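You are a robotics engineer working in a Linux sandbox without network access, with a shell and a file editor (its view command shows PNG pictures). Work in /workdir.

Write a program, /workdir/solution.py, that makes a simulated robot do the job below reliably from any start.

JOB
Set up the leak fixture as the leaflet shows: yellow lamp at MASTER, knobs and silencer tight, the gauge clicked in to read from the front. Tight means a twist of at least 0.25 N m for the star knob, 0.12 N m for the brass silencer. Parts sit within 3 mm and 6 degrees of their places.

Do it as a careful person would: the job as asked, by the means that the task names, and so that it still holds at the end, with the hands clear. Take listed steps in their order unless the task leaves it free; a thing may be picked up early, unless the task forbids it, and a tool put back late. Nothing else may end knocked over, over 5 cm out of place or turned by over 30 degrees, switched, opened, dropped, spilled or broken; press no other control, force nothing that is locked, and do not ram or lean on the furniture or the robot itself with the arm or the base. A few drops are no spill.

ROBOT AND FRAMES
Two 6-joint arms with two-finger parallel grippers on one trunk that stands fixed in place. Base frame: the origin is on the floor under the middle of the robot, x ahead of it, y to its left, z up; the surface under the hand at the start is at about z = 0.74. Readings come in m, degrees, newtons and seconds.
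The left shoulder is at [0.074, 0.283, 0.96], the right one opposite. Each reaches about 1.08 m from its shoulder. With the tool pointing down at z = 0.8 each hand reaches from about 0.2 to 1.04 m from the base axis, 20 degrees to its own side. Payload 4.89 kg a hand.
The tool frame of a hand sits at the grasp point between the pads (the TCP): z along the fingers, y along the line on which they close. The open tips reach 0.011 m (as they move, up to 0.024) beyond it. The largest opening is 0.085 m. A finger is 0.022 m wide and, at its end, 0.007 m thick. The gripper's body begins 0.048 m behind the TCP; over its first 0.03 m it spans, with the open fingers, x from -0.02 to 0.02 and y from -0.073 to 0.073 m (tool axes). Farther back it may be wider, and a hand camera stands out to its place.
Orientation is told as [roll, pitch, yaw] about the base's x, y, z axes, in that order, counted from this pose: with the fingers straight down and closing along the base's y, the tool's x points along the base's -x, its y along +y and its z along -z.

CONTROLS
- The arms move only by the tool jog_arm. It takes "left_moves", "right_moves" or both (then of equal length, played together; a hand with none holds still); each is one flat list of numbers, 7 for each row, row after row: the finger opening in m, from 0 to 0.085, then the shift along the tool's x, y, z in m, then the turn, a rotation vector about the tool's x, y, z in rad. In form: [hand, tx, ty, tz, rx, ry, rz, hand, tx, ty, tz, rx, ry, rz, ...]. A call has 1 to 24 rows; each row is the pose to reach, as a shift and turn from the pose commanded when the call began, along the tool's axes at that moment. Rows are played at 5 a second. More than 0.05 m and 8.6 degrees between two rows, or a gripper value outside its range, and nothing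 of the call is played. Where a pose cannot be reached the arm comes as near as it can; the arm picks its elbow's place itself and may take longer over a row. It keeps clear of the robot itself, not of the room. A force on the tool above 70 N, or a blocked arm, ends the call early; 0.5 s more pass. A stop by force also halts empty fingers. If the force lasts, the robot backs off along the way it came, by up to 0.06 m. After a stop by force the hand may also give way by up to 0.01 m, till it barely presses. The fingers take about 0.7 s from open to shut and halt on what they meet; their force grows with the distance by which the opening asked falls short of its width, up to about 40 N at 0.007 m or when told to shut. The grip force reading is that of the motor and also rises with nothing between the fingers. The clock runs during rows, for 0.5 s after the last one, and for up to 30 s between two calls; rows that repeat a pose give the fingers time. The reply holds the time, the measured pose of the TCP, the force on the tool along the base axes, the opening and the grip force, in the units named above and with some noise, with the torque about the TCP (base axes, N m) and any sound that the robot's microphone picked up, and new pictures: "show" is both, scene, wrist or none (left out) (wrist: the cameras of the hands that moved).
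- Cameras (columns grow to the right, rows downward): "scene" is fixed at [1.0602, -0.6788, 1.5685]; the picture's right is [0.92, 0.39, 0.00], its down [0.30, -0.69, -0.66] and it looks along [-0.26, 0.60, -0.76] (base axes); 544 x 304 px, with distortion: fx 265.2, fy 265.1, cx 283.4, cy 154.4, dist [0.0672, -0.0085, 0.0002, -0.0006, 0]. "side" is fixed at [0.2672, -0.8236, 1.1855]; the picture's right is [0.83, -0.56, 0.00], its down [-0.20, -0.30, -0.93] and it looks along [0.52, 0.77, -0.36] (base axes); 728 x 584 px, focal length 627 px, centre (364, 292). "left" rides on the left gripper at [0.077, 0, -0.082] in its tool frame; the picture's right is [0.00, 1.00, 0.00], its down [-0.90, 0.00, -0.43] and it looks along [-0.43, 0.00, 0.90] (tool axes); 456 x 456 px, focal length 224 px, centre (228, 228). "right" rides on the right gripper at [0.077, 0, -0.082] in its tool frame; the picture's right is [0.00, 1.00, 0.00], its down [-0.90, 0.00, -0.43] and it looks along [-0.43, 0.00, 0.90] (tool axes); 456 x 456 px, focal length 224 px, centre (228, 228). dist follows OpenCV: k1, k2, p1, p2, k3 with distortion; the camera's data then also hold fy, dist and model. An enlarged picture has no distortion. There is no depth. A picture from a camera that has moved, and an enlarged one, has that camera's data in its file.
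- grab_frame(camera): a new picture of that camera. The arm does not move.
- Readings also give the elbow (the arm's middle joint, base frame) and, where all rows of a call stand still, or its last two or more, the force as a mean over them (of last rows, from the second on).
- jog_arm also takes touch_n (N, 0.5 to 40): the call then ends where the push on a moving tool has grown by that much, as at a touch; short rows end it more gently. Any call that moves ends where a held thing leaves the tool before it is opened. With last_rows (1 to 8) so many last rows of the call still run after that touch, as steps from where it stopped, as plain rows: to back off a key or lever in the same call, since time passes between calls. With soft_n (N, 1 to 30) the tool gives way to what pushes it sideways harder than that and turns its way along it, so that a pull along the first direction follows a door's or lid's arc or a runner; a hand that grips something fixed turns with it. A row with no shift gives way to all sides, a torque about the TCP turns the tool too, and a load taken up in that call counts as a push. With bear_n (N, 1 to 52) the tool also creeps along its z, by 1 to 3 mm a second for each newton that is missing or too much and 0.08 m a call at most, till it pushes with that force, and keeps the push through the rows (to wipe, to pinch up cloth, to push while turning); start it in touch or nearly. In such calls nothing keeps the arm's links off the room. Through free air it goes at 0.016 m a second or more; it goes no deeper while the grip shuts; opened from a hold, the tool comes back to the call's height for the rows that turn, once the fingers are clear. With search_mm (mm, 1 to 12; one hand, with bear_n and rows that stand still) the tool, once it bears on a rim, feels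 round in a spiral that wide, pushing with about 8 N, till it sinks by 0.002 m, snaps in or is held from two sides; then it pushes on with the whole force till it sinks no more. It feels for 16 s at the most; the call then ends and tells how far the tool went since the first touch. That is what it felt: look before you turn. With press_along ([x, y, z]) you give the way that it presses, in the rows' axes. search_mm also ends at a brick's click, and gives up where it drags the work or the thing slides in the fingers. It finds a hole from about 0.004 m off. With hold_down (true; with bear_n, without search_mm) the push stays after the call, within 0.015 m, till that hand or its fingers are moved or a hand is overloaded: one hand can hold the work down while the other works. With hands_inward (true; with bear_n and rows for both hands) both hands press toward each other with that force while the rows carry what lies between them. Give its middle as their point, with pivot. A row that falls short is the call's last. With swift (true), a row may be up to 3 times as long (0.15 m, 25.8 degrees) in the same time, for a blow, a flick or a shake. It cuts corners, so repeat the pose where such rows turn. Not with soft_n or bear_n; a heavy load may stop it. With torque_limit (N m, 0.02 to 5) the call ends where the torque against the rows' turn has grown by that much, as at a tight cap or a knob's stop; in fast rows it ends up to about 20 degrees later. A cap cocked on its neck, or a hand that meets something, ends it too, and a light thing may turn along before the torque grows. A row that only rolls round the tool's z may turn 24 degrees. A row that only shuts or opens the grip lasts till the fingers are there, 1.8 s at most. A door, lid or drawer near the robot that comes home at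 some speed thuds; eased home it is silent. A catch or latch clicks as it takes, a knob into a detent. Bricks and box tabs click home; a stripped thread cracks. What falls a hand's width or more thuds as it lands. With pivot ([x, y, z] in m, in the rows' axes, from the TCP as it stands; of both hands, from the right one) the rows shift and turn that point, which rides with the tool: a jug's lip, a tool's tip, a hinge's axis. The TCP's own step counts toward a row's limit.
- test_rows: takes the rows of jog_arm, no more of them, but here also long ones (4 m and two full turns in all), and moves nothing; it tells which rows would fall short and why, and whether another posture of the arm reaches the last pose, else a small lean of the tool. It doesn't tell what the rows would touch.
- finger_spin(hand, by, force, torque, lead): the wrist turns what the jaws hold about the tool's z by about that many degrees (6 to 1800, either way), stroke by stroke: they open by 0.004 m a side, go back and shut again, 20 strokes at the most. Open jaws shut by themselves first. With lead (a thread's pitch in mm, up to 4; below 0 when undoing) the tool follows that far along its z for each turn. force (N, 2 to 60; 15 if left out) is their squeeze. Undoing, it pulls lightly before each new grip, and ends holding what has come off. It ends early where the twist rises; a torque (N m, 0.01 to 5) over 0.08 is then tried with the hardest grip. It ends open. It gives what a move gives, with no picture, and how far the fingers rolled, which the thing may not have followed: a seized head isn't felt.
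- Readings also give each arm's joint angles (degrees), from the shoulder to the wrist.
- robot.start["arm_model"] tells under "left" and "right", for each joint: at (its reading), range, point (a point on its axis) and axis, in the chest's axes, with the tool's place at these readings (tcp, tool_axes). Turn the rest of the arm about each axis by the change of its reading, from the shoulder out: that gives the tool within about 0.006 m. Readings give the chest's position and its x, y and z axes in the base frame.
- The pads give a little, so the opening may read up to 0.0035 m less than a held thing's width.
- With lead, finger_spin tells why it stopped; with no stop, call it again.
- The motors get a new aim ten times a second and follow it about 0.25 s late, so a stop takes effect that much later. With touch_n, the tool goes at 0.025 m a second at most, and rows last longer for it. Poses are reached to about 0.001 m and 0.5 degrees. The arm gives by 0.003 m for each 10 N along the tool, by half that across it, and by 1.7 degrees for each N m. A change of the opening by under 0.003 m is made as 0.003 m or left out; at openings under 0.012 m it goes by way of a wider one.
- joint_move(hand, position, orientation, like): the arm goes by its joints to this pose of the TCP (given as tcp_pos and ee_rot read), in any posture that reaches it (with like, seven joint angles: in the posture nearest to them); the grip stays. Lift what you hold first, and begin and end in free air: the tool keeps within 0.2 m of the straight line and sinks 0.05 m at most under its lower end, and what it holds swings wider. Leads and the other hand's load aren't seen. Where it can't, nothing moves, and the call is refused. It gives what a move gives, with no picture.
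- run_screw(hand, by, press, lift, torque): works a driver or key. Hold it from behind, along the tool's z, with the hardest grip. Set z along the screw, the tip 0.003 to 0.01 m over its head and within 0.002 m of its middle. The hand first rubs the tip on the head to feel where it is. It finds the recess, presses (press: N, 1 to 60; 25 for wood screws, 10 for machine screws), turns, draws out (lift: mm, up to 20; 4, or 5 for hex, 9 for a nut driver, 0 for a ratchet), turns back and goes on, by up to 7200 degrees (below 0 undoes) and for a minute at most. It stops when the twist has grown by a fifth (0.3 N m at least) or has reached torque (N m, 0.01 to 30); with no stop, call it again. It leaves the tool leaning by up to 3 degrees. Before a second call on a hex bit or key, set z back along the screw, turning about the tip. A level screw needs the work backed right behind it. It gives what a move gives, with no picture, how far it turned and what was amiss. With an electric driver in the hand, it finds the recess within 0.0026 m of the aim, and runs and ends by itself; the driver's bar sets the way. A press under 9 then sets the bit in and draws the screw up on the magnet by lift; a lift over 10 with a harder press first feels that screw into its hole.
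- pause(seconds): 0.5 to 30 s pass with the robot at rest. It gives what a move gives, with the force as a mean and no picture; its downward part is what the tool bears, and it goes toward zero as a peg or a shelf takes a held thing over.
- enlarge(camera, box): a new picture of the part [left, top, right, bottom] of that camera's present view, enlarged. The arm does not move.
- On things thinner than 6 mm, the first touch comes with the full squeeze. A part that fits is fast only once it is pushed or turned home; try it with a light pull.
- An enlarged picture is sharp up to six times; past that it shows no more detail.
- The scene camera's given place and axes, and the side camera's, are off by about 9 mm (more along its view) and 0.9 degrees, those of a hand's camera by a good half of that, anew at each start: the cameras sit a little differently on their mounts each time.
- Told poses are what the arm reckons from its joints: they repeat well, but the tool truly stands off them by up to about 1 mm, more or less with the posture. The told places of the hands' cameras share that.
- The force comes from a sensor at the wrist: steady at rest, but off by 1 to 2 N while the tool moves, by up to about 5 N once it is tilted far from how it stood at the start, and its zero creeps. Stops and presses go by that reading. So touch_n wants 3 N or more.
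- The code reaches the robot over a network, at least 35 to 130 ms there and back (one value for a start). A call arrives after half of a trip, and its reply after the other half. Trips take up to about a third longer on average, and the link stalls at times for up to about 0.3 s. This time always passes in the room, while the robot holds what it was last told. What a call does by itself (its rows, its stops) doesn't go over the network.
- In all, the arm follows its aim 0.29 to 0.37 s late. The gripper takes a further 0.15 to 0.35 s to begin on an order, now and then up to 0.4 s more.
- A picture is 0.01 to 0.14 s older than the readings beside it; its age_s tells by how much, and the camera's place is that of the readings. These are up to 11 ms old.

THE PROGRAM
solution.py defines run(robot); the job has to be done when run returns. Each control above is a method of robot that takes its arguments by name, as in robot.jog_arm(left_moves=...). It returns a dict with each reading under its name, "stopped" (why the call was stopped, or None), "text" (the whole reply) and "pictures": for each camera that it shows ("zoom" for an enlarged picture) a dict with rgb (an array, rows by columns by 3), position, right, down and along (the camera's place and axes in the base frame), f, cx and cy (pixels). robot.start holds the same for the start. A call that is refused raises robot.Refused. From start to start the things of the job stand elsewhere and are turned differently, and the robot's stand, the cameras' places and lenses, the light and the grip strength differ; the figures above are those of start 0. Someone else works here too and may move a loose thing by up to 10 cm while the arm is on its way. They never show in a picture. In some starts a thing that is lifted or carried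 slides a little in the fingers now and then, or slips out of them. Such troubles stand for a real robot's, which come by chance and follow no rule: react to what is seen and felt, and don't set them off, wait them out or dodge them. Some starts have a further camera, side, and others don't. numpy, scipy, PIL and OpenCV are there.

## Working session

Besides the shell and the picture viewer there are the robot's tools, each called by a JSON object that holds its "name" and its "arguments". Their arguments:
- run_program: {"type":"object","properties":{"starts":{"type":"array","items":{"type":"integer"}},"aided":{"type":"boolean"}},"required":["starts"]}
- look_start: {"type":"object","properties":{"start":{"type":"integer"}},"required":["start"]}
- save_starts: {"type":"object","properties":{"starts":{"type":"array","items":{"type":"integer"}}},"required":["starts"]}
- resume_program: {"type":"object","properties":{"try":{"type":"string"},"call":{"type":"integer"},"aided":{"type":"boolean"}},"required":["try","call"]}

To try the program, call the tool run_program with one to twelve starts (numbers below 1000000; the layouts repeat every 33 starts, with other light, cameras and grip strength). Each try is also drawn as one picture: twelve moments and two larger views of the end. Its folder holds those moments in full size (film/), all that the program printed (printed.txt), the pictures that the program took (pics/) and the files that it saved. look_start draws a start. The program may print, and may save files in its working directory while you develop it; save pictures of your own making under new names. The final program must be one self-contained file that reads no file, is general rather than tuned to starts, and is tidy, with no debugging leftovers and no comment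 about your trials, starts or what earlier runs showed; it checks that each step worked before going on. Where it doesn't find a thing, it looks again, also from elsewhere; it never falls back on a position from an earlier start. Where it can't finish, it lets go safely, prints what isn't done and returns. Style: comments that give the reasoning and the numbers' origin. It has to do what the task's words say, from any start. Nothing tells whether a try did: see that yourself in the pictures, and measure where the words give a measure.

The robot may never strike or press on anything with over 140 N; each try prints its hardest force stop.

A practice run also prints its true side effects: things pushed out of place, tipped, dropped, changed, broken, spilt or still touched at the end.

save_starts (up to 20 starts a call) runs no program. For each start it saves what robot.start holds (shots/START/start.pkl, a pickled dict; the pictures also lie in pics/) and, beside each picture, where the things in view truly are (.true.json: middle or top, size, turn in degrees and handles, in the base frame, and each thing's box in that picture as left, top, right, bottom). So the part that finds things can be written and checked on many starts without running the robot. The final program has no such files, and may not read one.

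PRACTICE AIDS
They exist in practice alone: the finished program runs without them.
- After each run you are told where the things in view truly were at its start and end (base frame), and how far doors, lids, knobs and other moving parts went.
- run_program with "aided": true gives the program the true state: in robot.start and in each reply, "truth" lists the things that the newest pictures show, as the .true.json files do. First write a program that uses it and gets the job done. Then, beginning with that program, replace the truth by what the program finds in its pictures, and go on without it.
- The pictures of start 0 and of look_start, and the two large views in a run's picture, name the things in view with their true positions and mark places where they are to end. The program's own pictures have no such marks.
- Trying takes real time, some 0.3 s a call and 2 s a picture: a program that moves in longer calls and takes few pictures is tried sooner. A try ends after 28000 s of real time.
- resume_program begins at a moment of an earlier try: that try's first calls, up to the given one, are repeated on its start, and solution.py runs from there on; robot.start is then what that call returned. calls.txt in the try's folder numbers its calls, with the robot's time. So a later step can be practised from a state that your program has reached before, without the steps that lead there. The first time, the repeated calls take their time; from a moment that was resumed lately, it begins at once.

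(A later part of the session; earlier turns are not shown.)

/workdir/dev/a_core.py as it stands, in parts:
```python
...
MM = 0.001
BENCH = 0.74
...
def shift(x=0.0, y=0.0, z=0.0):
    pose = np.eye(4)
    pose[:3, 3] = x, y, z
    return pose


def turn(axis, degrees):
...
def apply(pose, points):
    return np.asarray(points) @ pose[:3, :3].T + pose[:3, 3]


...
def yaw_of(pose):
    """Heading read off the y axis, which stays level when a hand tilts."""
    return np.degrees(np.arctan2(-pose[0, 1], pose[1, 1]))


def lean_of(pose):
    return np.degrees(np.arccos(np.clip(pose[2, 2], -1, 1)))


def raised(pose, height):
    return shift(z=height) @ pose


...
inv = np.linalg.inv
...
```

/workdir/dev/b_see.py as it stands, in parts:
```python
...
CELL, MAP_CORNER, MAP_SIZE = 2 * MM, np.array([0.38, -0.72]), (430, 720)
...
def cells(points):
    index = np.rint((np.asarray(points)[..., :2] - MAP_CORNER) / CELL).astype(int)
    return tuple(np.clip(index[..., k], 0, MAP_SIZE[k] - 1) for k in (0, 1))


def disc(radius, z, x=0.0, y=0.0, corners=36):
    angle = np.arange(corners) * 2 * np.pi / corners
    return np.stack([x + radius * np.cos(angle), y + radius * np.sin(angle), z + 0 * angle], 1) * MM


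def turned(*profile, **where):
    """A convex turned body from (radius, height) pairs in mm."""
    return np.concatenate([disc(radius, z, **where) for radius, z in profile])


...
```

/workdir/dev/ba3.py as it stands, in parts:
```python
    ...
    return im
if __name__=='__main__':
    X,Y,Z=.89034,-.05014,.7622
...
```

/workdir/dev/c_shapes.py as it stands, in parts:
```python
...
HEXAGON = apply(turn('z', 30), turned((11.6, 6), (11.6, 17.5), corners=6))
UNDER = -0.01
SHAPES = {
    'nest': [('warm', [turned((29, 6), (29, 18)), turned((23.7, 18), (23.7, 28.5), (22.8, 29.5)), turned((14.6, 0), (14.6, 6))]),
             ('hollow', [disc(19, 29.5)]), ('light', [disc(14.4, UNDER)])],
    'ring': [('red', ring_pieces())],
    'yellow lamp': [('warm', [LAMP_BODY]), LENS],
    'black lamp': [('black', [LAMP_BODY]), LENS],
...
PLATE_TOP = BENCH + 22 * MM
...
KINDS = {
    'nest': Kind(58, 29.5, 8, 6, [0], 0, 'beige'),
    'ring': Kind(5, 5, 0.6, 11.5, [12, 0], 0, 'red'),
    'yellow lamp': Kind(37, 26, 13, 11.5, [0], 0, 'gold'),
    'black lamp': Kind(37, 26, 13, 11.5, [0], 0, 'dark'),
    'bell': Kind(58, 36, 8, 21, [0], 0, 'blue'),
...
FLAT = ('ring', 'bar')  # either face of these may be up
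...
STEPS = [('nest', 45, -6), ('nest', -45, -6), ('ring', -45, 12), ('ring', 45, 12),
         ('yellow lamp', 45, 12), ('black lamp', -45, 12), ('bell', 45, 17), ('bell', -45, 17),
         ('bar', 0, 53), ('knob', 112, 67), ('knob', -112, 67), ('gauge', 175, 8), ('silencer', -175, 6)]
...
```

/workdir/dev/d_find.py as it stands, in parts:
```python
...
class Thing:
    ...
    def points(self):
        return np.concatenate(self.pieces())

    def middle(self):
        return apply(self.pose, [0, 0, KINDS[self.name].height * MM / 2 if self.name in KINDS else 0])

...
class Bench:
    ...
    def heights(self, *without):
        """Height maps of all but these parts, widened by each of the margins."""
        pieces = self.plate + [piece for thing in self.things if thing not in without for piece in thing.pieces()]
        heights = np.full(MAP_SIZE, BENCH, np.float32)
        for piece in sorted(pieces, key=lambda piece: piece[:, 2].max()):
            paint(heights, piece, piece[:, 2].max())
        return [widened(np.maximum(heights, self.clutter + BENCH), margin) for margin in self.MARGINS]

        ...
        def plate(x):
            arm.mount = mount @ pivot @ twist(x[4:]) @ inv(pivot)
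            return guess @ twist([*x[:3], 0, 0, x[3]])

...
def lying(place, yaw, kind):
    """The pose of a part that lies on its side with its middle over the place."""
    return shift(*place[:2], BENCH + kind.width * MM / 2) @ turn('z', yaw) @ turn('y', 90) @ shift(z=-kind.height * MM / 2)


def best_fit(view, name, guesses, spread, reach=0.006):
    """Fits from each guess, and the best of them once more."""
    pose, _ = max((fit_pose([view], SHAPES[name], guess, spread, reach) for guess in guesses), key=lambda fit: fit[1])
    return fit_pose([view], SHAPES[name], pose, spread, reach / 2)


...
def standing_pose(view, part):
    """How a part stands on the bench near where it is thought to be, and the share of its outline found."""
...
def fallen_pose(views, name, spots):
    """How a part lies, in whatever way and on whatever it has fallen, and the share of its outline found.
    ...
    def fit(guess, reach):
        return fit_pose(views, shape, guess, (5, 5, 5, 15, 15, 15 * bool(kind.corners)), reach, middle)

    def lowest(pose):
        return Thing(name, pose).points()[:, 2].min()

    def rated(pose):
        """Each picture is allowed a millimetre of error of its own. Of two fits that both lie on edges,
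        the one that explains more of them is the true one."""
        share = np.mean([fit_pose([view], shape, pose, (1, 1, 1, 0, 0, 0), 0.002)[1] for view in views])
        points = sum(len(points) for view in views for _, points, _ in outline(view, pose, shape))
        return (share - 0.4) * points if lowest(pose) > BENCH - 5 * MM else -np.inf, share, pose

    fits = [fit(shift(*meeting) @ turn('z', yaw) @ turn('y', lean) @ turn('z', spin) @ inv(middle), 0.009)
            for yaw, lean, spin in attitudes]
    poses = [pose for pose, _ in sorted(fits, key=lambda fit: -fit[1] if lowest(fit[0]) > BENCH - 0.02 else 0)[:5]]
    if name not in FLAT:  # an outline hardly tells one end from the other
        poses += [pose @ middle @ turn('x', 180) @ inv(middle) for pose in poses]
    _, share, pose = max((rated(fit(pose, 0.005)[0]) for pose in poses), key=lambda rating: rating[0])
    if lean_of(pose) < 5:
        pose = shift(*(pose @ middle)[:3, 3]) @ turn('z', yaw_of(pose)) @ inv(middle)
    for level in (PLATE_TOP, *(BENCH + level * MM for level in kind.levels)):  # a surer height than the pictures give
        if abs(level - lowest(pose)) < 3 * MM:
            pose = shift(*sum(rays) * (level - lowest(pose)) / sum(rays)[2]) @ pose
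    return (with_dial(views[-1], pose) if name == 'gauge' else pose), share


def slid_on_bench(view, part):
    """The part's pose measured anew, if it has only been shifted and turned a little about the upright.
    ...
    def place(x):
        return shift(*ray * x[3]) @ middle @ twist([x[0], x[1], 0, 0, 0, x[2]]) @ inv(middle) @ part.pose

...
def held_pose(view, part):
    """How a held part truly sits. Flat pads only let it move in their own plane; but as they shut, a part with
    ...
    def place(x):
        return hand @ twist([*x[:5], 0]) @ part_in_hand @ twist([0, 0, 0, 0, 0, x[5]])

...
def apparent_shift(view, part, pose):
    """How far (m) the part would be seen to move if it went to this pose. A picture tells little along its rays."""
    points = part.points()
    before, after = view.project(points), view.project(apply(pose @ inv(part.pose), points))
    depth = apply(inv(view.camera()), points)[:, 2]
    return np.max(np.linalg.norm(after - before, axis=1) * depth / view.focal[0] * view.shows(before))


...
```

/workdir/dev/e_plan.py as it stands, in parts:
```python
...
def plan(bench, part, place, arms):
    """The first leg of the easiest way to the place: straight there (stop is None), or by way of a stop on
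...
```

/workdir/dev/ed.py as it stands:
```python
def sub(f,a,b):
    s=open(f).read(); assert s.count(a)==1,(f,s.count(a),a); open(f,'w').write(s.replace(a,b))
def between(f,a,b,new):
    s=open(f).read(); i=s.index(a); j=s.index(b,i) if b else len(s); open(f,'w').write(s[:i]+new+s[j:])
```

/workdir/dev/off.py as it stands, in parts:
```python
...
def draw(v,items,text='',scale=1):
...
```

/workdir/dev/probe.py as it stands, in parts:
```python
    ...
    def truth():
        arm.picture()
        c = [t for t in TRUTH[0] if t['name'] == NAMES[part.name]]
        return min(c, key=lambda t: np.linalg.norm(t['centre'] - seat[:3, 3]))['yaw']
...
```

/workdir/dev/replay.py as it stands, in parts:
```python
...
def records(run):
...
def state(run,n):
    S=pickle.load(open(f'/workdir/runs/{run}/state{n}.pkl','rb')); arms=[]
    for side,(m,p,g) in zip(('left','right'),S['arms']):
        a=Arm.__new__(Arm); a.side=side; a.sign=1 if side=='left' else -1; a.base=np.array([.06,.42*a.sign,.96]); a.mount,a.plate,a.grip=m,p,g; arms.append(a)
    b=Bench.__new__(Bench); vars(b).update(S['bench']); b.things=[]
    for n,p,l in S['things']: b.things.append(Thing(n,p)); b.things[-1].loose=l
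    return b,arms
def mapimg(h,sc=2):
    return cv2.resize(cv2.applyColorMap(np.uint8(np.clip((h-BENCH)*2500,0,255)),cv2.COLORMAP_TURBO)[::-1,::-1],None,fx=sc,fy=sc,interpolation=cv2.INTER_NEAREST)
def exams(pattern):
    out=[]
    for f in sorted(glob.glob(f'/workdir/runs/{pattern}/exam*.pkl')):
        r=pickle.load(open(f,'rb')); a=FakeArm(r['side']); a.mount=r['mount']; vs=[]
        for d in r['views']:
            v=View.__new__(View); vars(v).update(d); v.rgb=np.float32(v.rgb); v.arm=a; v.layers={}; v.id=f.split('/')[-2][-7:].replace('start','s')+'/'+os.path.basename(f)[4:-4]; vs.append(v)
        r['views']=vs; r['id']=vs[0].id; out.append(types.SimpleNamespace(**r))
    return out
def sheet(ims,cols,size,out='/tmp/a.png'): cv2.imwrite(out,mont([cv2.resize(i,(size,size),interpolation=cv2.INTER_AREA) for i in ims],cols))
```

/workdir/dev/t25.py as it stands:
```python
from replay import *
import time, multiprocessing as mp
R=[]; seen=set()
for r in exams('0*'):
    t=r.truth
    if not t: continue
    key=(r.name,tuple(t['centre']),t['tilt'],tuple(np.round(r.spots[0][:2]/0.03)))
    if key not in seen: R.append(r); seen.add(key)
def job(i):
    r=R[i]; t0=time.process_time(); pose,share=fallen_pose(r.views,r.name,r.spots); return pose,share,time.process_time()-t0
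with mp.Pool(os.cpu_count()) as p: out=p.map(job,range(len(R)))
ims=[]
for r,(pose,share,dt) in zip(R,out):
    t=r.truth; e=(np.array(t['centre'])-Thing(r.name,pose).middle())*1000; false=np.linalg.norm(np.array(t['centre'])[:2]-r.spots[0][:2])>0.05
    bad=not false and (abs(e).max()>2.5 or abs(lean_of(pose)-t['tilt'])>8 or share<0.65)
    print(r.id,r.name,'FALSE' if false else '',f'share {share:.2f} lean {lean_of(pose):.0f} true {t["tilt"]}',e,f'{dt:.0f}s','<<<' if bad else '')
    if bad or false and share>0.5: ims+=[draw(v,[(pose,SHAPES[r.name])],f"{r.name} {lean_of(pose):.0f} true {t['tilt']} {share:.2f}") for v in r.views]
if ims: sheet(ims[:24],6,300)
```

```bash
cd /workdir/dev; cat > t27.py <<'E'
from replay import *
new=SHAPES['nest']
old=[('warm', [turned((29, 6), (29, 18)), turned((23.7, 18), (23.7, 28.5), (22.8, 29.5))])]
import collections
res=collections.defaultdict(list)
for run in ['020_start5','020_start6','020_start7','020_start15','021_start9','021_start8','017_start2','017_start4']:
    for r in records(run):
        if r.name!='nest': continue
        row=[]
        for shape in (old,new):
            SHAPES['nest']=shape
            part=Thing('nest',r.pose)
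            if r.what=='inspect': pose,share=standing_pose(r.v,part)
            elif r.what=='hover': pose,share=slid_on_bench(r.v,part)
            elif r.what=='in hand': pose,share=held_pose(r.v,part)
            else: pose,share=best_fit(r.v,'nest',[r.pose],(2,2,2,3,3,0),0.005)
            e=(np.array(r.truth['centre'])-Thing('nest',pose).middle())*1000
            row+=[share,*e,apparent_shift(r.v,part,pose)*1000]
        res[r.what].append(row)
np.set_printoptions(precision=2)
for k,v in res.items(): print(k); print(np.array(v))
E
python3 t27.py
```

```text
inspect
[[ 1.   -0.44 -0.64  0.25  2.54  0.75 -0.03 -0.56  0.25  2.12]
 [ 1.   -1.44 -0.8   0.25  3.77  0.72 -0.98 -0.75  0.25  3.44]
 [ 1.   -0.13  0.58  0.25  1.83  0.76  0.27  0.6   0.25  1.6 ]
 [ 1.    0.16  0.33  0.25  0.91  0.76  0.57  0.35  0.25  0.56]
 [ 0.11  0.3   0.26 15.25 24.23  0.08  1.01  1.12 15.25 24.56]
 [ 0.95  0.17  0.6   0.25  2.72  0.73  0.23  0.64  0.25  2.66]
 [ 1.   -1.57  0.01  0.25  1.87  0.72 -1.19  0.15  0.25  1.67]
 [ 0.92 -0.44 -0.64  0.25  1.55  0.74 -0.2  -0.45  0.25  1.26]
 [ 0.99  0.12 -0.42  0.25  1.62  0.75  0.19 -0.35  0.25  1.53]
 [ 1.    0.04  0.65  0.25  1.03  0.77  0.46  0.81  0.25  0.58]
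 [ 1.    1.67 -0.51  0.25  0.6   0.75  1.96 -0.28  0.25  0.28]
 [ 0.27 -1.66 -0.6   5.25  3.88  0.25  2.55 -0.86  5.25  1.28]
 [ 0.98  0.87 -0.03  0.25  3.66  0.77  1.05  0.02  0.25  3.48]
 [ 0.34 -0.04 -1.14  0.25  3.69  0.32 -1.19 -2.25  0.25  5.25]
 [ 0.36  0.63 -0.75  0.25 59.05  0.3  -1.25 -0.3   0.25 57.13]
 [ 0.99 -1.14  0.15  0.25  4.96  0.81 -0.86  0.26  0.25  4.68]
 [ 0.91 -0.72  0.27  0.25  2.99  0.61 -0.42  0.45  0.25  2.83]
 [ 0.05 -1.22 -5.16 22.25 14.65  0.04  8.72 -4.55 22.25  5.2 ]
 [ 0.92 -0.56  0.25  0.25  1.57  0.76 -0.26  0.4   0.25  1.33]
 [ 0.99  0.05  0.11  0.25  1.96  0.77  0.34  0.31  0.25  1.71]
 [ 1.   -0.32 -0.93  0.25  3.87  0.67  0.07 -0.97  0.25  3.63]
 [ 1.    0.41 -0.28  0.25  2.59  0.68  0.78 -0.21  0.25  2.21]]
hover
[[ 0.98 -0.53 -0.47  0.25  0.19  0.76 -0.42 -0.45  0.25  0.2 ]
 [ 0.98 -0.96 -0.41  0.25  0.61  0.68 -0.9  -0.4   0.25  0.66]
 [ 0.09 84.59 38.36  0.25  0.71  0.11 84.55 38.42  0.25  0.65]
 [ 0.97  0.29  0.22  0.25  0.17  0.67  0.36  0.22  0.25  0.22]
 [ 0.96  0.04  0.3   0.25  0.31  0.67  0.08  0.33  0.25  0.27]
 [ 0.97 -1.85 -0.04  0.25  0.26  0.68 -1.8  -0.01  0.25  0.21]
 [ 0.97 -0.77 -0.93  0.25  0.41  0.7  -0.72 -0.87  0.25  0.34]
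 [ 0.99  0.08 -0.02  0.25  0.41  0.68  0.13  0.03  0.25  0.45]
 [ 1.    0.28  0.59  0.25  0.25  0.76  0.37  0.64  0.25  0.32]
 [ 0.98  1.85 -0.51  0.25  0.18  0.68  1.88 -0.48  0.25  0.21]
 [ 0.93  2.17 -0.78 -1.59  2.39  0.81  2.59 -0.54 -1.59  2.7 ]
 [ 0.98  0.84 -0.25  0.25  0.22  0.71  0.89 -0.22  0.25  0.19]
 [ 0.4   1.25 -1.41 -5.36  0.87  0.28  1.38 -1.45 -5.36  0.77]
 [ 0.55  3.81  1.56 -1.35  1.58  0.62  4.54  1.84 -1.35  2.01]
 [ 1.    2.73  1.38 -1.12  1.41  0.82  2.73  1.09 -1.12  1.27]
 [ 0.95 -1.19  0.19  0.25  0.07  0.67 -1.15  0.2   0.25  0.05]
 [ 0.97 -0.69 -0.44  0.25  0.72  0.56 -0.27 -0.26  0.25  0.7 ]
 [ 0.71 -1.17  0.04  0.67  0.43  0.71 -0.98  0.14  0.67  0.36]
 [ 0.97 -0.77  0.25  0.25  0.19  0.68 -0.72  0.28  0.25  0.16]
 [ 0.98 -0.14  0.19  0.25  0.21  0.73 -0.07  0.24  0.25  0.18]
 [ 1.   -0.26 -0.51  0.25  0.43  0.75 -0.18 -0.5   0.25  0.46]
 [ 0.99  0.44 -0.14  0.25  0.14  0.69  0.49 -0.13  0.25  0.17]]
in hand
[[ 1.   -0.63 -1.01 -0.06  0.59  0.85 -0.67 -0.97  0.14  1.01]
 [ 1.   -0.23 -0.4  -0.37  0.91  0.82 -0.52 -0.29  0.05  1.45]
 [ 0.91  0.03 -0.01  0.07  0.51  0.68 -0.41 -0.59  0.91  1.13]
 [ 0.99  0.24  1.06 -0.97  1.45  0.82  0.06  1.31 -0.55  1.72]
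 [ 0.99 -0.32  0.83 -0.77  0.29  0.82 -0.46  1.09 -0.35  0.67]
 [ 0.99 -0.73 -1.4  -0.81  0.66  0.81 -0.79 -1.59 -0.46  1.01]
 [ 0.95 -0.36 -0.27  1.31  0.84  0.8  -0.76 -0.58  2.    1.35]
 [ 0.98  0.07 -0.32  0.88  0.92  0.83 -0.03 -0.38  1.18  1.41]
 [ 0.97  1.18 -1.91  0.78  2.18  0.7   0.48 -2.12  1.49  2.75]
 [ 0.97  1.63 -2.1   0.22  0.23  0.67  0.97 -2.33  0.94  0.83]
 [ 0.38 -0.39 -2.1  -3.59  1.95  0.26 -0.64 -2.27 -2.96  2.15]
 [ 0.51  1.51 -0.99 -5.36  1.51  0.63  1.62 -0.57 -2.73  2.19]
 [ 0.5   1.26 -0.98 -4.6   0.52  0.66  1.49 -0.75 -2.75  1.04]
 [ 0.99  1.82 -0.77  0.02  3.96  0.98  1.88 -0.68  0.06  4.02]
 [ 1.    1.9  -0.29 -0.39  0.28  0.97  1.96 -0.19 -0.32  0.33]
 [ 1.    0.43  0.14 -0.12  1.36  0.81  0.14  0.45  0.34  1.92]
 [ 0.98  0.22  0.89  0.16  0.21  0.8  -0.04  1.16  0.58  0.7 ]
 [ 0.99 -0.5   0.05 -0.92  1.22  0.82 -0.55 -0.04 -0.65  1.37]
 [ 0.98 -0.61  0.09 -0.23  0.16  0.83 -0.62 -0.   -0.    0.51]
 [ 1.   -0.47  0.08 -0.44  1.65  0.81 -0.7   0.33 -0.03  2.15]
 [ 0.99  0.43 -0.92 -0.    0.78  0.8   0.43 -1.02  0.21  0.97]
 [ 0.98 -0.24 -0.09 -0.11  1.29  0.84 -0.21 -0.2   0.12  1.06]
 [ 1.   -0.02 -0.24  0.06  0.75  0.87 -0.14 -0.14  0.44  1.14]
 [ 0.99  0.71  0.1   0.27  0.8   0.78  0.52  0.41  0.7   1.19]]
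check
[[ 0.98 -0.74 -0.62 -0.41  0.83  0.99 -0.74 -0.63 -0.13  1.35]
 [ 0.98 -1.09 -1.14 -0.57  0.82  0.94 -1.04 -1.17 -0.34  1.53]
 [ 0.99 -0.   -0.46 -0.6   1.88  0.87 -0.06 -0.53 -0.13  2.01]
 [ 1.    0.22  0.71 -0.33  1.12  0.94  0.24  0.71 -0.27  1.18]
 [ 0.99 -0.74  1.04 -1.35  0.57  0.95 -0.78  1.1  -0.95  0.97]
 [ 1.   -0.25 -0.89 -1.43  1.62  0.96 -0.26 -0.89 -1.33  1.75]
 [ 1.    0.04 -0.43  0.28  1.04  0.93  0.07 -0.43  0.3   1.1 ]
 [ 1.   -0.13  0.34  0.34  1.47  0.93 -0.14  0.32  0.46  1.42]
 [ 1.    0.99 -1.27  0.2   1.44  0.84  0.88 -1.37  0.78  1.69]
 [ 0.98  1.65 -0.75  0.66  2.37  0.98  1.68 -0.79  0.71  1.97]
 [ 0.99 -0.25  0.32 -0.32  0.91  0.92 -0.32  0.39  0.09  1.33]
 [ 1.   -0.87  0.97 -1.44  1.52  0.93 -0.87  0.98 -1.37  1.57]
 [ 0.98 -0.84  0.32 -0.73  0.83  0.93 -0.9   0.37 -0.34  1.16]
 [ 0.98 -0.09  0.29 -0.52  1.01  0.94 -0.13  0.23 -0.37  0.71]
 [ 1.   -0.27 -0.65  0.06  0.98  0.98 -0.29 -0.61  0.14  0.72]
 [ 0.99 -0.23 -0.06  0.25  0.88  0.92 -0.32 -0.03  0.66  1.32]]
```

```bash
cd /workdir/dev; python3 - <<'E'
from ed import *
sub('c_shapes.py',"""             ('hollow', [disc(19, 29.5)]), ('light', [disc(14.4, UNDER)])],""","""             ('light', [disc(14.4, UNDER)])],""")
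sub('c_shapes.py',"""UNDER = -0.01
""","""UNDER = -0.01  # the height of a flat face that looks down; it shows when a part has fallen over
""")
sub('d_find.py',"""    poses = [pose for pose, _ in sorted(fits, key=lambda fit: -fit[1] if lowest(fit[0]) > BENCH - 0.02 else 0)[:5]]
    if name not in FLAT:  # an outline hardly tells one end from the other
        poses += [pose @ middle @ turn('x', 180) @ inv(middle) for pose in poses]
    _, share, pose = max((rated(fit(pose, 0.005)[0]) for pose in poses), key=lambda rating: rating[0])
""","""    fits.sort(key=lambda fit: -fit[1] if lowest(fit[0]) > BENCH - 0.02 else 0)
    poses = [fit(pose, 0.005)[0] for pose, _ in fits[:5]]
    if name not in FLAT:  # an outline hardly tells one end from the other
        poses += [fit(pose @ middle @ turn('x', 180) @ inv(middle), 0.005)[0] for pose in poses]
    _, share, pose = max(map(rated, poses), key=lambda rating: rating[0])
""")
E
time python3 t25.py
```

```text
_s0/0326 silencer  share 0.87 lean 88 true 90 [-0.2  1.   0.1] 4s 
_s0/0352 silencer  share 0.95 lean 86 true 90 [ 0.4  0.4 -1.7] 4s 
s15/0127 ring  share 0.99 lean 13 true 13 [-0.  -0.1 -0.1] 4s 
s15/0525 silencer  share 0.92 lean 90 true 90 [-0.6  1.   0.8] 4s 
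s15/0546 silencer  share 0.89 lean 91 true 90 [-0.5  0.6  0.1] 4s 
s15/0573 silencer  share 0.89 lean 84 true 90 [ 0.6  1.1 -1.9] 4s 
_s6/0072 nest  share 1.00 lean 0 true 0 [ 0.1  0.3 -1.9] 3s 
s10/0102 nest  share 1.00 lean 0 true 0 [-0.  -0.4 -3.7] 3s <<<
s10/0130 nest  share 0.90 lean 90 true 90 [ 0.2 -0.6 -0. ] 3s 
s10/0184 ring  share 0.81 lean 35 true 31 [ 0.8 -0.1 -1.3] 4s 
s10/0200 ring  share 0.91 lean 33 true 30 [ 0.9 -0.2 -0.6] 4s 
s10/0216 ring  share 0.90 lean 29 true 26 [ 0.5 -0.6 -2.2] 4s 
s10/0235 ring  share 0.92 lean 0 true 0 [-0.8 -1.2 -0.5] 4s 
s10/0372 black lamp  share 0.76 lean 175 true 180 [-0.3 -0.6  0.6] 2s 
s10/0398 black lamp  share 0.93 lean 90 true 90 [ 0.4 -1.   0.5] 3s 
s10/0634 gauge  share 0.80 lean 52 true 52 [ 1.8 -1.3 -6.9] 3s <<<
s10/0653 gauge FALSE share 0.23 lean 101 true 52 [293.1 600.2   9.7] 2s 
s10/0659 gauge FALSE share 0.36 lean 81 true 52 [289.5 688.8   8.7] 2s 
s10/0744 gauge  share 0.88 lean 90 true 90 [ 0.4 -0.4  0. ] 3s 
s10/0798 silencer  share 0.77 lean 102 true 103 [-0.1 -0.7 -0.6] 4s 
s11/0064 nest  share 0.99 lean 0 true 0 [ 0.4 -0.9  0.2] 3s 
s11/0287 yellow lamp  share 0.95 lean 0 true 0 [-1.   0.7  0. ] 2s 
s11/0315 yellow lamp  share 0.91 lean 90 true 90 [-0.  -0.4  0.5] 3s 
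s11/0403 bell  share 0.76 lean 180 true 180 [-0.  -0.3 -0.1] 3s 
s11/0418 bell FALSE share 0.10 lean 145 true 0 [-273.8  364.5   -3.8] 3s 
s11/0494 bell  share 0.76 lean 179 true 180 [ 0.3 -0.2 -0.1] 3s 
s11/0518 bell FALSE share 0.15 lean 103 true 0 [-66.5 254.8  39.4] 3s 
s11/0528 bell FALSE share 0.11 lean 85 true 0 [-166.6  302.4   30. ] 3s 
s11/0536 bell FALSE share 0.34 lean 141 true 0 [-222.8  312.7   41. ] 2s 
s11/0661 bell FALSE share 0.35 lean 93 true 0 [-116.4  269.4   23.2] 3s 
_s8/0090 nest  share 0.88 lean 0 true 0 [-1.1  0.4  0.2] 3s 
_s8/0155 ring  share 0.98 lean 13 true 13 [-0.1  0.1  0.3] 4s 
_s8/0174 ring  share 0.98 lean 13 true 13 [0.2 0.6 0.2] 4s 
_s8/0211 ring  share 0.23 lean 19 true 0 [-2.   3.2 24.3] 4s <<<
_s8/0224 ring  share 0.06 lean 19 true 0 [-34.6   1.4  29.3] 4s <<<
_s8/0283 ring  share 0.58 lean 0 true 0 [-0.6 -0.  -0.5] 4s <<<
_s8/0302 ring  share 0.13 lean 24 true 0 [-7.7 -0.9 36.6] 4s <<<
_s8/0350 ring  share 0.13 lean 26 true 0 [-8.8 -1.9 39.3] 4s <<<
_s9/0066 nest  share 0.99 lean 27 true 27 [-1.  -0.6 -1. ] 3s 
_s9/0116 nest  share 0.93 lean 177 true 180 [ 1.2 -0.7 -0.8] 3s 
_s9/0151 nest  share 0.92 lean 178 true 180 [ 1.1  0.4 -0.7] 3s 
_s9/0177 nest  share 0.91 lean 90 true 90 [ 1.6 -0.2 -0. ] 3s 
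_s9/0226 ring  share 0.88 lean 0 true 0 [ 0.6 -0.5 -0.5] 4s 
_s9/0292 ring  share 0.86 lean 21 true 21 [ 1.1  0.2 -0.7] 4s 
_s9/0315 ring  share 0.85 lean 20 true 20 [ 1.   0.2 -0.3] 4s 
_s9/0408 black lamp  share 0.84 lean 178 true 180 [ 0.6 -0.5  1.5] 3s 
_s9/0436 black lamp  share 0.91 lean 90 true 90 [ 1.   0.1 -0.5] 2s 
_s9/0628 knob  share 0.92 lean 59 true 58 [-0.8 -1.1  0.7] 6s 
_s9/0745 silencer  share 0.84 lean 104 true 103 [-0.9 -0.5 -0.6] 4s 
_s9/0771 silencer  share 0.92 lean 87 true 90 [-0.3 -0.6 -0.6] 4s 
_s9/0800 silencer  share 0.88 lean 90 true 90 [ 0.5 -0.6  0.4] 4s 
real	1m36.005s
user	2m52.924s
sys	0m0.761s
```

```bash
cd /workdir; dev/odd2 runs/021_start11 | tail -45; dev/odd2 runs/021_start10 | tail -32
```

```text
[935.1] ===== bell -45 
[955.5] examine bell 5.67 145.77 0.29 |  [ -0.2  -9.3 -10.1] yaw 172.0 tilt 180
[1010.0] examine bell [ 1.  -0.3  0.7] -46.56 59.20 0.05 |  [-73.2 233.1  55.2] yaw -151.0 tilt 0
[1030.8] examine bell [ 1.1 -0.4  0.8] 111.15 128.29 0.39 |  [-162.1  307.8   26.1] yaw -151.0 tilt 0
[1045.1] examine bell [ 1.1 -0.4  0.8] -89.29 140.42 0.40 |  [-222.8  313.7   40.2] yaw -151.0 tilt 0
bell: it was not found
[1072.4] examine bell -137.15 145.96 0.31 |  [ -0.5  -9.4 -10.4] yaw 172.0 tilt 180
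[1127.1] examine bell [ 1.  -0.4  0.8] 89.55 124.14 0.34 |  [-157.4  309.2   24.4] yaw -151.0 tilt 0
[1149.5] examine bell [ 1.1 -0.4  0.7] -89.18 131.28 0.28 |  [-211.   304.7   49.5] yaw -151.0 tilt 0
bell: it was not found
[1173.1] examine bell 90.05 145.74 0.31 |  [ 0.9  8.  -4.3] yaw 172.0 tilt 180
[1241.2] examine bell [ 1.1 -0.4  0.8] 111.56 128.95 0.39 |  [-161.3  307.6   26.2] yaw -151.0 tilt 0
[1255.3] examine bell [ 1.1 -0.4  0.8] -88.98 140.49 0.36 |  [-221.5  311.3   42.7] yaw -151.0 tilt 0
bell: it was not found
[1282.8] examine bell 90.04 145.72 0.29 |  [ 0.9  8.  -4.3] yaw 172.0 tilt 180
[1313.3] examine bell [ 1.  -0.3  0.8] 36.68 84.30 0.33 |  [-103.8  282.    31. ] yaw -151.0 tilt 0
[1343.1] examine bell [ 1.  -0.3  0.7] -44.32 55.26 0.08 |  [-74.7 233.8  58. ] yaw -151.0 tilt 0
[1364.0] examine bell [ 1.1 -0.4  0.8] 111.39 128.58 0.40 |  [-169.7  307.1   25.5] yaw -151.0 tilt 0
[1378.1] examine bell [ 1.1 -0.4  0.8] -89.23 140.31 0.37 |  [-219.1  318.2   36.4] yaw -151.0 tilt 0
bell: it was not found
[1405.3] examine bell -137.04 145.17 0.28 |  [-0.7 -9.3 -9.6] yaw 172.0 tilt 180
[1459.9] examine bell [ 1.1 -0.4  0.8] 81.31 123.99 0.34 |  [-171.1  309.1   24.3] yaw -151.0 tilt 0
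[1482.3] examine bell [ 1.1 -0.4  0.7] -88.81 140.98 0.26 |  [-206.1  304.    49.2] yaw -151.0 tilt 0
bell: it was not found
[1505.7] examine bell -136.88 145.31 0.29 |  [-0.6 -9.2 -9.8] yaw 172.0 tilt 180
[1560.5] examine bell [ 1.1 -0.4  0.8] -88.89 117.56 0.36 |  [-171.6  310.4   39.1] yaw -151.0 tilt 0
[1583.1] examine bell [ 1.1 -0.4  0.7] -89.20 131.68 0.27 |  [-209.5  305.8   47.7] yaw -151.0 tilt 0
bell: it was not found
[1606.8] examine bell 5.54 146.46 0.31 |  [ -0.   -9.3 -10.1] yaw 172.0 tilt 180
[1661.8] examine bell [ 1.1 -0.4  0.8] 83.74 121.46 0.38 |  [-166.5  309.5   26.6] yaw -151.0 tilt 0
[1684.7] examine bell [ 1.1 -0.4  0.7] -89.42 131.35 0.26 |  [-203.7  304.7   49.7] yaw -151.0 tilt 0
bell: it was not found
[1708.8] examine bell 93.68 148.78 0.36 |  [ -0.2   7.3 -13. ] yaw 172.0 tilt 180
[1777.7] examine bell [ 1.  -0.4  0.8] 67.87 128.90 0.39 |  [-156.3  307.1   25.7] yaw -151.0 tilt 0
[1789.1] examine bell [ 1.1 -0.4  0.8] -89.10 140.26 0.32 |  [-219.6  312.6   41.4] yaw -151.0 tilt 0
bell: it was not found
[1817.0] examine bell -136.63 146.33 0.31 |  [ -0.   -9.3 -10.5] yaw 172.0 tilt 180
[1886.1] examine bell [ 1.  -0.4  0.8] 67.99 128.65 0.39 |  [-156.7  307.3   25.6] yaw -151.0 tilt 0
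[1897.4] examine bell [ 1.1 -0.4  0.8] -88.90 140.23 0.29 |  [-221.   311.3   42.7] yaw -151.0 tilt 0
bell: it was not found
[1921.2] examine bell -136.57 146.33 0.30 |  [  0.   -9.2 -10.7] yaw 172.0 tilt 180
[1996.3] examine bell [ 1.1 -0.4  0.8] 68.93 127.67 0.40 |  [-164.2  307.3   25.5] yaw -151.0 tilt 0
[2010.8] examine bell [ 1.1 -0.4  0.8] -89.06 140.51 0.40 |  [-222.5  312.9   41.4] yaw -151.0 tilt 0
bell: it was not found
Stopped: the bell could not be fitted. Not done: bell, bar, knob, knob, gauge, silencer
[1214.0] examine gauge [ 0.7 -0.2  0.8] 113.35 147.65 0.24 |  [273.1 676.3  -3.1] yaw -20.0 tilt 52
gauge: it was not found
[1248.6] examine gauge -37.56 126.12 0.44 |  [  3.7  16.1 -17.6] yaw -20.0 tilt 52
[1275.1] examine gauge [ 0.6 -0.1  0.8] -165.03 72.91 0.19 |  [322.4 614.5  -1.6] yaw -20.0 tilt 52
[1286.0] examine gauge [ 0.7 -0.2  0.8] -93.32 102.35 0.17 |  [289.  666.2  -6. ] yaw -20.0 tilt 52
gauge: it was not found
[1327.3] examine gauge -54.89 126.25 0.45 |  [  4.   16.1 -17.6] yaw -20.0 tilt 52
[1327.3] leg 27.17 left 88.25 37.15 True 
[1389.7] examine gauge [ 0.7 -0.   0.8] -88.43 89.57 0.92 |  [ 0.2 -0.4  0.9] yaw -179.0 tilt 90
[1389.7] leg 18.47 left -88.63 49.60 True 
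[1488.9] ===== silencer -175 
[1505.2] examine silencer 164.88 101.93 0.74 |  [ 0.7 -0.7 -3.5] yaw 68.0 tilt 103
silencer: there is no room to grip it
[1524.0] examine silencer 156.52 98.80 0.68 |  [ 0.6 -1.  -3. ] yaw 68.0 tilt 103
silencer: there is no room to grip it
[1542.8] examine silencer 156.45 98.91 0.70 |  [ 0.6 -1.  -3.3] yaw 68.0 tilt 103
silencer: there is no room to grip it
[1561.6] examine silencer 164.90 101.61 0.72 |  [ 0.7 -0.9 -3.3] yaw 68.0 tilt 103
silencer: there is no room to grip it
[1579.9] examine silencer 155.86 99.51 0.73 |  [ 0.8 -0.9 -3.6] yaw 68.0 tilt 103
silencer: there is no room to grip it
[1598.7] examine silencer 156.24 99.18 0.73 |  [ 0.7 -1.  -3.1] yaw 68.0 tilt 103
silencer: there is no room to grip it
[1617.4] examine silencer 164.62 100.29 0.66 |  [ 0.6 -0.8 -3.8] yaw 68.0 tilt 103
silencer: there is no room to grip it
[1636.0] examine silencer 156.44 98.95 0.71 |  [ 0.6 -1.  -3. ] yaw 68.0 tilt 103
silencer: there is no room to grip it
[1654.9] examine silencer 164.65 100.29 0.65 |  [ 0.9 -0.9 -3.9] yaw 68.0 tilt 103
silencer: there is no room to grip it
[1673.9] examine silencer 156.71 98.53 0.66 |  [ 0.7 -0.9 -3.3] yaw 68.0 tilt 103
silencer: there is no room to grip it
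Stopped: the silencer could not be fitted. Not done: silencer
```

```bash
cd /workdir/dev; cat > t28.py <<'E'
"""planner feasibility for parts fallen near their places"""
from replay import *
import time, multiprocessing as mp, collections
rng=np.random.default_rng(0)
runs=['020_start5','020_start6','020_start7','020_start15','021_start9','021_start10','017_start2','017_start4']
def cases(n):
    out=[]
    while len(out)<n:
        run=runs[rng.integers(len(runs))]; k=int(rng.integers(13))
        name,y,z=STEPS[k]
        if name in FLAT: continue
        b,arms=state(run,k); place=shift(0,y*MM,z*MM)
        parts=[t for t in b.things if t.name==name and t.loose]
        if not parts: continue
        part=max(parts,key=lambda p:p.pose[1,3]*place[1,3]); kind=KINDS[name]
        h=b.heights(part)[0]
        for _ in range(50):
            xy=(arms[0].plate@place)[:2,3]+rng.normal(size=2)*[0.06,0.05]-[0.04,0]
            how=rng.choice(['up','side','flip'],p=[.3,.5,.2]) if name not in ('gauge','silencer') else 'side'
            if name=='knob': how=rng.choice(['tilt','flip'])
            yaw=rng.uniform(0,360)
            if how=='up': pose=shift(*xy,BENCH)@turn('z',yaw)
            elif how=='flip': pose=shift(*xy,BENCH+kind.height*MM)@turn('z',yaw)@turn('y',180)
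            elif how=='tilt': pose=shift(*xy,BENCH)@turn('z',yaw)@turn('y',58)@turn('z',rng.uniform(0,60))
            else: pose=lying(np.r_[xy,0],yaw,kind)@turn('z',rng.uniform(0,60))
            P=Thing(name,pose).points(); pose=raised(pose,BENCH-P[:,2].min()); P=Thing(name,pose).points()
            under=h[cells(P)]
            if under.max()<BENCH+0.003: where='bench'; break
            if np.ptp(under)<0.001 and abs(under[0]-PLATE_TOP)<0.002: pose=raised(pose,under[0]-BENCH); where='plate'; break
        else: continue
        out.append((run,k,pose,how,where))
    return out
def job(c):
    run,k,pose,how,where=c
    name,y,z=STEPS[k]; b,arms=state(run,k); place=shift(0,y*MM,z*MM)
    part=max([t for t in b.things if t.name==name and t.loose],key=lambda p:p.pose[1,3]*place[1,3]); part.pose=pose
    t0=time.process_time(); leg=plan(b,part,place,arms); return leg.cost,time.process_time()-t0
if __name__=='__main__':
    C=cases(int(sys.argv[1]))
    with mp.Pool(2) as p: out=p.map(job,C)
    T=collections.defaultdict(list); ims=[]
    for c,(cost,dt) in zip(C,out):
        T[(STEPS[c[1]][0].split()[-1],str(c[3]),c[4])].append(cost<np.inf)
        if cost==np.inf:
            b,arms=state(c[0],c[1]); name=STEPS[c[1]][0]; part=max([t for t in b.things if t.name==name and t.loose],key=lambda p:p.pose[1,3]*STEPS[c[1]][1]); part.pose=c[2]
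            h=b.heights()[0]; m=mapimg(h,3); i,j=cells(part.middle()); i=(MAP_SIZE[0]-i)*3; j=(MAP_SIZE[1]-j)*3
            im=cv2.copyMakeBorder(m,150,150,150,150,0)[i:i+300,j:j+300].copy()
            a=apply(part.pose,[[0,0,0],[0,0,KINDS[name].height*MM]]); q=np.int32(150-(a[:,1::-1]-part.middle()[1::-1])/CELL*3)
            cv2.arrowedLine(im,tuple(map(int,q[0])),tuple(map(int,q[1])),(255,255,255),2)
            cv2.putText(im,f'{c[0][4:]} {c[1]} {name} {c[3]} x{part.middle()[0]:.2f}',(3,14),0,.45,(255,255,255)); ims.append(im)
    for k in sorted(T): print(k,sum(T[k]),len(T[k]))
    print('fail',sum(o[0]==np.inf for o in out),'of',len(out),'time',np.mean([o[1] for o in out]),np.max([o[1] for o in out]))
    if ims: sheet(ims[:30],6,300)
E
time python3 t28.py 120
```

```text
('bell', 'flip', 'bench') 3 3
('bell', 'side', 'bench') 7 7
('bell', 'up', 'bench') 13 13
('gauge', 'side', 'bench') 9 9
('knob', 'flip', 'bench') 12 12
('knob', 'flip', 'plate') 1 1
('knob', 'tilt', 'bench') 10 11
('lamp', 'flip', 'bench') 0 5
('lamp', 'flip', 'plate') 0 2
('lamp', 'side', 'bench') 10 10
('lamp', 'up', 'bench') 12 12
('nest', 'flip', 'plate') 3 3
('nest', 'side', 'bench') 8 8
('nest', 'side', 'plate') 7 7
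('nest', 'up', 'bench') 2 2
('nest', 'up', 'plate') 2 2
('silencer', 'side', 'bench') 11 12
('silencer', 'side', 'plate') 1 1
fail 9 of 120 time 0.2936352966333333 0.5166594759999992
real	0m20.927s
user	0m36.353s
sys	0m1.142s
```

```bash
cd /workdir/dev; cp /tmp/a.png /tmp/b.png; cat > t29.py <<'E'
from replay import *
R=[r for r in exams('021_start10') if r.name=='silencer'][:1]
r=R[0]; pose,share=fallen_pose(r.views,r.name,r.spots)
b,arms=state('021_start10',12); part=[t for t in b.things if t.name=='silencer'][0]; part.pose=pose
h=b.heights()[0]; m=mapimg(h,5); i,j=cells(part.middle()); i=(MAP_SIZE[0]-i)*5; j=(MAP_SIZE[1]-j)*5
im=cv2.copyMakeBorder(m,250,250,250,250,0)[i:i+500,j:j+500].copy()
sheet([draw(v,[(pose,SHAPES[r.name])]) for v in r.views]+[im],3,500)
print(part.middle(), yaw_of(pose), lean_of(pose))
E
python3 t29.py
```

```text
[0.9 0.3 0.8] 164.87829727287752 101.88890743476446
```

View /tmp/a.png

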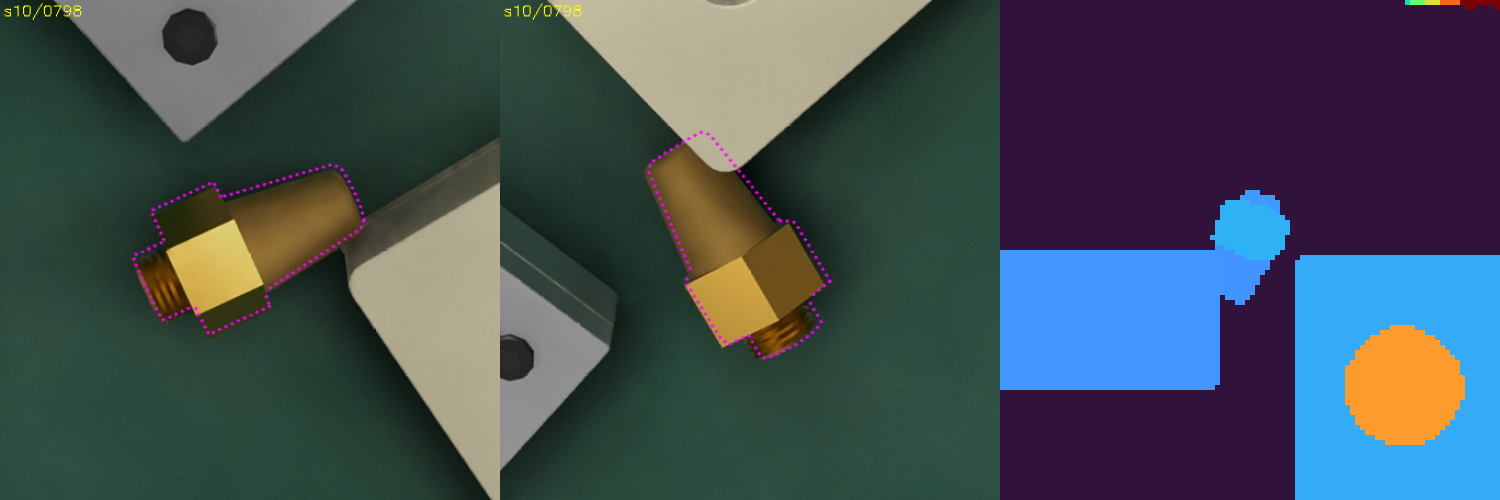

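```bash
cd /workdir; grep -n "pressed" runs/0{16,17,20,21}*/printed.txt | awk '{print $1,$3}' | tr '\n' ' ' | sed 's/runs\///g; s/\/printed.txt:[0-9]*:\[[0-9.]*\]//g'; echo; grep -n -B14 -A6 "does not go down" runs/021_start8/printed.txt | cut -c1-220 | head -60
```

```text
016_start1 -1.53 016_start1 -1.28 016_start3 -0.12 017_start0 -0.14 017_start0 -1.00 017_start2 -0.84 017_start2 -0.49 017_start3 -0.51 017_start3 -0.12 017_start4 -0.18 017_start4 -0.03 020_start15 -0.90 020_start15 -1.05 020_start5 -0.19 020_start5 -0.80 020_start6 -0.41 020_start6 -0.49 020_start7 -1.01 020_start7 -1.06 021_start10 -0.35 021_start10 -0.50 021_start11 -0.54 021_start11 0.12 021_start8 6.17 021_start8 5.07 021_start8 5.07 021_start8 4.97 021_start8 5.27 021_start8 5.17 021_start8 5.17 021_start9 0.43 021_start9 -0.62 
69-[311.4] holds 8.40 5.00 33.10 
70-ring: the fingers did not close on it
71-[318.2] inspect ring [ 0.6851 -0.4038  0.7446] [ 0.6812 -0.4033  0.752 ] -0.00 0.00 0.43 | truth-believed [-1.8  1.2  1.9] yaw 36.0 tilt 13
72-[322.0] hunt ring [ 0.6848 -0.4042  0.765 ] [ 0.686 -0.4    0.765] 
73-[331.1] examine ring [ 0.7 -0.4  0.7] 137.57 12.80 0.83 [array([ 0.686, -0.4  ,  0.765]), array([ 0.686, -0.402,  0. | truth-believed [0.  0.6 1.2] yaw 36.0 tilt 13
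74-[331.1] leg 10.06 right 0.50 37.80 False 
75-[338.8] hover ring [2.7 0.  0. ] -0.00 0.90 | truth-believed [0.  0.6 1.2] yaw 36.0 tilt 13
76-[360.3] in hand ring [-0.8  0.8  1.4] 3.13 1.00 2.08 | truth-believed [-0.1  1.4 -0.1] yaw 57.0 tilt 3
77-[362.7] in hand ring [ 0.3 -0.1 -0.1] 0.28 1.00 0.27 | truth-believed [ 0.9  0.  -2. ] yaw 59.0 tilt 0
78-   [367.4] right p=[880.2 -72.4 812.6] w=4.9 gf=29.4 F=[-0.1 -2.2  0.1] M=[ 0.3  -0.06  0.18] stop=stopped in row 5 (right hand): the force on the tool changed by as much as was asked; the  heard=None
79-[367.4] above its depth 0.43 
80-[367.4] above its depth 0.43 
81-   [379.7] right p=[890.8 -95.4 809.1] w=52.1 gf=0.8 F=[-0.6  0.2  1.1] M=[0.13 0.07 0.01] stop=stopped in row 11 (right hand): the force on the tool changed by as much as was asked; the heard=None
82-[383.2] pressed 6.17 
83:ring: it does not go down onto its seat
84-[390.4] inspect ring [ 0.8906 -0.0958  0.7739] [ 0.8963 -0.0958  0.752 ] -0.00 0.00 0.18 | truth-believed [-0.6 -0.2 -0.4] yaw 58.0 tilt 0
85-[393.9] hunt ring [ 0.8906 -0.0958  0.765 ] [ 0.878 -0.098  0.765] 
86-[403.0] examine ring [ 0.9 -0.1  0.8] 170.56 25.33 0.24 [array([ 0.878, -0.088,  0.765]), array([ 0.882, -0.106,  0. | truth-believed [-5.   0.8 13.5] yaw 58.0 tilt 0
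87-[403.0] hunt ring [ 0.8906 -0.0958  0.765 ] None 
88-[409.6] hunt ring [ 0.88  -0.15   0.765] None 
89-[420.0] hunt ring [0.88  0.15  0.765] [ 0.916 -0.09   0.765] 
--
95-[466.0] hunt ring [ 0.6   -0.45   0.765] None 
96-[472.6] hunt ring [0.88  0.45  0.765] None 
97-[476.8] hunt ring [0.6   0.45  0.765] None 
98-ring: it was not found
99-[484.0] inspect ring [ 0.75  -0.288  0.752] [ 0.7528 -0.2831  0.752 ] -0.00 0.00 0.97 | truth-believed [ 3.   5.  -0.5] yaw -107.0 tilt 0
100-[484.0] leg 10.03 right -0.00 30.00 False 
101-[488.9] hover ring [ 0.8 -0.2  0. ] -0.00 0.90 | truth-believed [ 0.2  0.1 -0.5] yaw -107.0 tilt 0
102-[501.0] in hand ring [-1.6  0.4  0.9] 1.92 0.98 1.08 | truth-believed [-1.7  0.6  0.1] yaw -94.0 tilt 2
103-[503.5] in hand ring [ 0.2 -0.   0.2] 0.38 0.98 0.31 | truth-believed [ 0.4  0.  -0.7] yaw -93.0 tilt 1
104-   [508.2] right p=[881.1 -71.4 812.5] w=4.9 gf=29.7 F=[-0.8 -1.8 -0.5] M=[ 0.24 -0.19  0.13] stop=stopped in row 5 (right hand): the force on the tool changed by as much as was asked; the  heard=None
105-[508.2] above its depth 0.28 
106-[508.2] above its depth 0.28 
107-   [520.9] right p=[890.6 -96.1 805.3] w=52.1 gf=0.1 F=[-0.1 -0.7  0.8] M=[ 0.11 -0.05  0.  ] stop=stopped in row 12 (right hand): the force on the tool changed by as much as was asked; the heard=None
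108-[523.7] pressed 5.07 
109:ring: it does not go down onto its seat
110-[530.7] inspect ring [ 0.8906 -0.0958  0.7739] [ 0.8968 -0.0971  0.752 ] -0.00 0.00 0.14 | truth-believed [-0.6 -0.2 -0.4] yaw 58.0 tilt 0
111-[534.5] hunt ring [ 0.8906 -0.0958  0.765 ] [ 0.882 -0.096  0.765] 
112-[543.6] examine ring [ 0.9 -0.1  0.8] -99.17 24.60 0.34 [array([ 0.882, -0.088,  0.765]), array([ 0.884, -0.104,  0. | truth-believed [-5.  -1.4  6.1] yaw 58.0 tilt 0
113-[543.6] hunt ring [ 0.8906 -0.0958  0.765 ] [ 0.924 -0.092  0.765] 
114-[556.0] examine ring [ 0.9 -0.1  0.8] -0.11 0.80 0.58 [array([ 0.922, -0.114,  0.765]), array([ 0.916, -0.076,  0. | truth-believed [-0.6 -0.  -0.5] yaw -92.0 tilt 0
115-   [568.1] right p=[891.1 -95.5 805.2] w=52.1 gf=0.1 F=[-0.4 -0.6  1.1] M=[ 0.11 -0.06  0.  ] stop=stopped in row 12 (right hand): the force on the tool changed by as much as was asked; the heard=None
116-[570.9] pressed 5.07 
117:ring: it does not go down onto its seat
118-[577.9] inspect ring [ 0.8906 -0.0947  0.7742] [ 0.8964 -0.0952  0.752 ] -0.00 0.00 0.14 | truth-believed [-0.6 -0.3 -0.7] yaw 58.0 tilt 0
119-[581.3] hunt ring [ 0.8906 -0.0947  0.765 ] [ 0.882 -0.094  0.765] 
120-[590.4] examine ring [ 0.9 -0.1  0.7] 163.13 39.50 0.15 [array([ 0.884, -0.086,  0.765]), array([ 0.886, -0.106,  0. | truth-believed [-10.9   3.4  33.7] yaw 58.0 tilt 0
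121-[590.4] hunt ring [ 0.8906 -0.0947  0.765 ] [ 0.926 -0.094  0.765] 
122-[602.9] examine ring [ 0.9 -0.1  0.8] -0.07 0.69 0.58 [array([ 0.922, -0.112,  0.765]), array([ 0.914, -0.072,  0. | truth-believed [-0.6 -0.2 -0.6] yaw -92.0 tilt 0
123-   [612.0] right p=[891.1 -95.6 805.2] w=52.1 gf=0.3 F=[-0.4 -0.7  1.2] M=[ 0.1  -0.03  0.02] stop=stopped in row 11 (right hand): the force on the tool changed by as much as was asked; the heard=None
124-[615.5] pressed 4.97 
125:ring: it does not go down onto its seat
126-[623.0] inspect ring [ 0.8906 -0.0947  0.7742] [ 0.8966 -0.0955  0.752 ] -0.00 0.00 0.13 | truth-believed [-0.6 -1.3 -0.7] yaw 58.0 tilt 0
127-[626.4] hunt ring [ 0.8906 -0.0947  0.765 ] [ 0.882 -0.096  0.765] 
128-[635.5] examine ring [ 0.9 -0.1  0.8] -98.66 31.97 0.25 [array([ 0.884, -0.088,  0.765]), array([ 0.886, -0.106,  0. | truth-believed [-8.8 -1.9 19.3] yaw 58.0 tilt 0
129-[635.5] hunt ring [ 0.8906 -0.0947  0.765 ] [ 0.926 -0.092  0.765] 
130-[647.9] examine ring [ 0.9 -0.1  0.8] -0.04 0.75 0.57 [array([ 0.92 , -0.116,  0.765]), array([ 0.916, -0.076,  0. | truth-believed [-0.9  0.  -0.7] yaw -92.0 tilt 0
131-   [660.0] right p=[890.9 -95.6 805.4] w=51.3 gf=0.3 F=[-0.4 -1.1  1.3] M=[ 0.14 -0.02  0.02] stop=stopped in row 12 (right hand): the force on the tool changed by as much as was asked; the heard=None
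132-[662.8] pressed 5.27 
```

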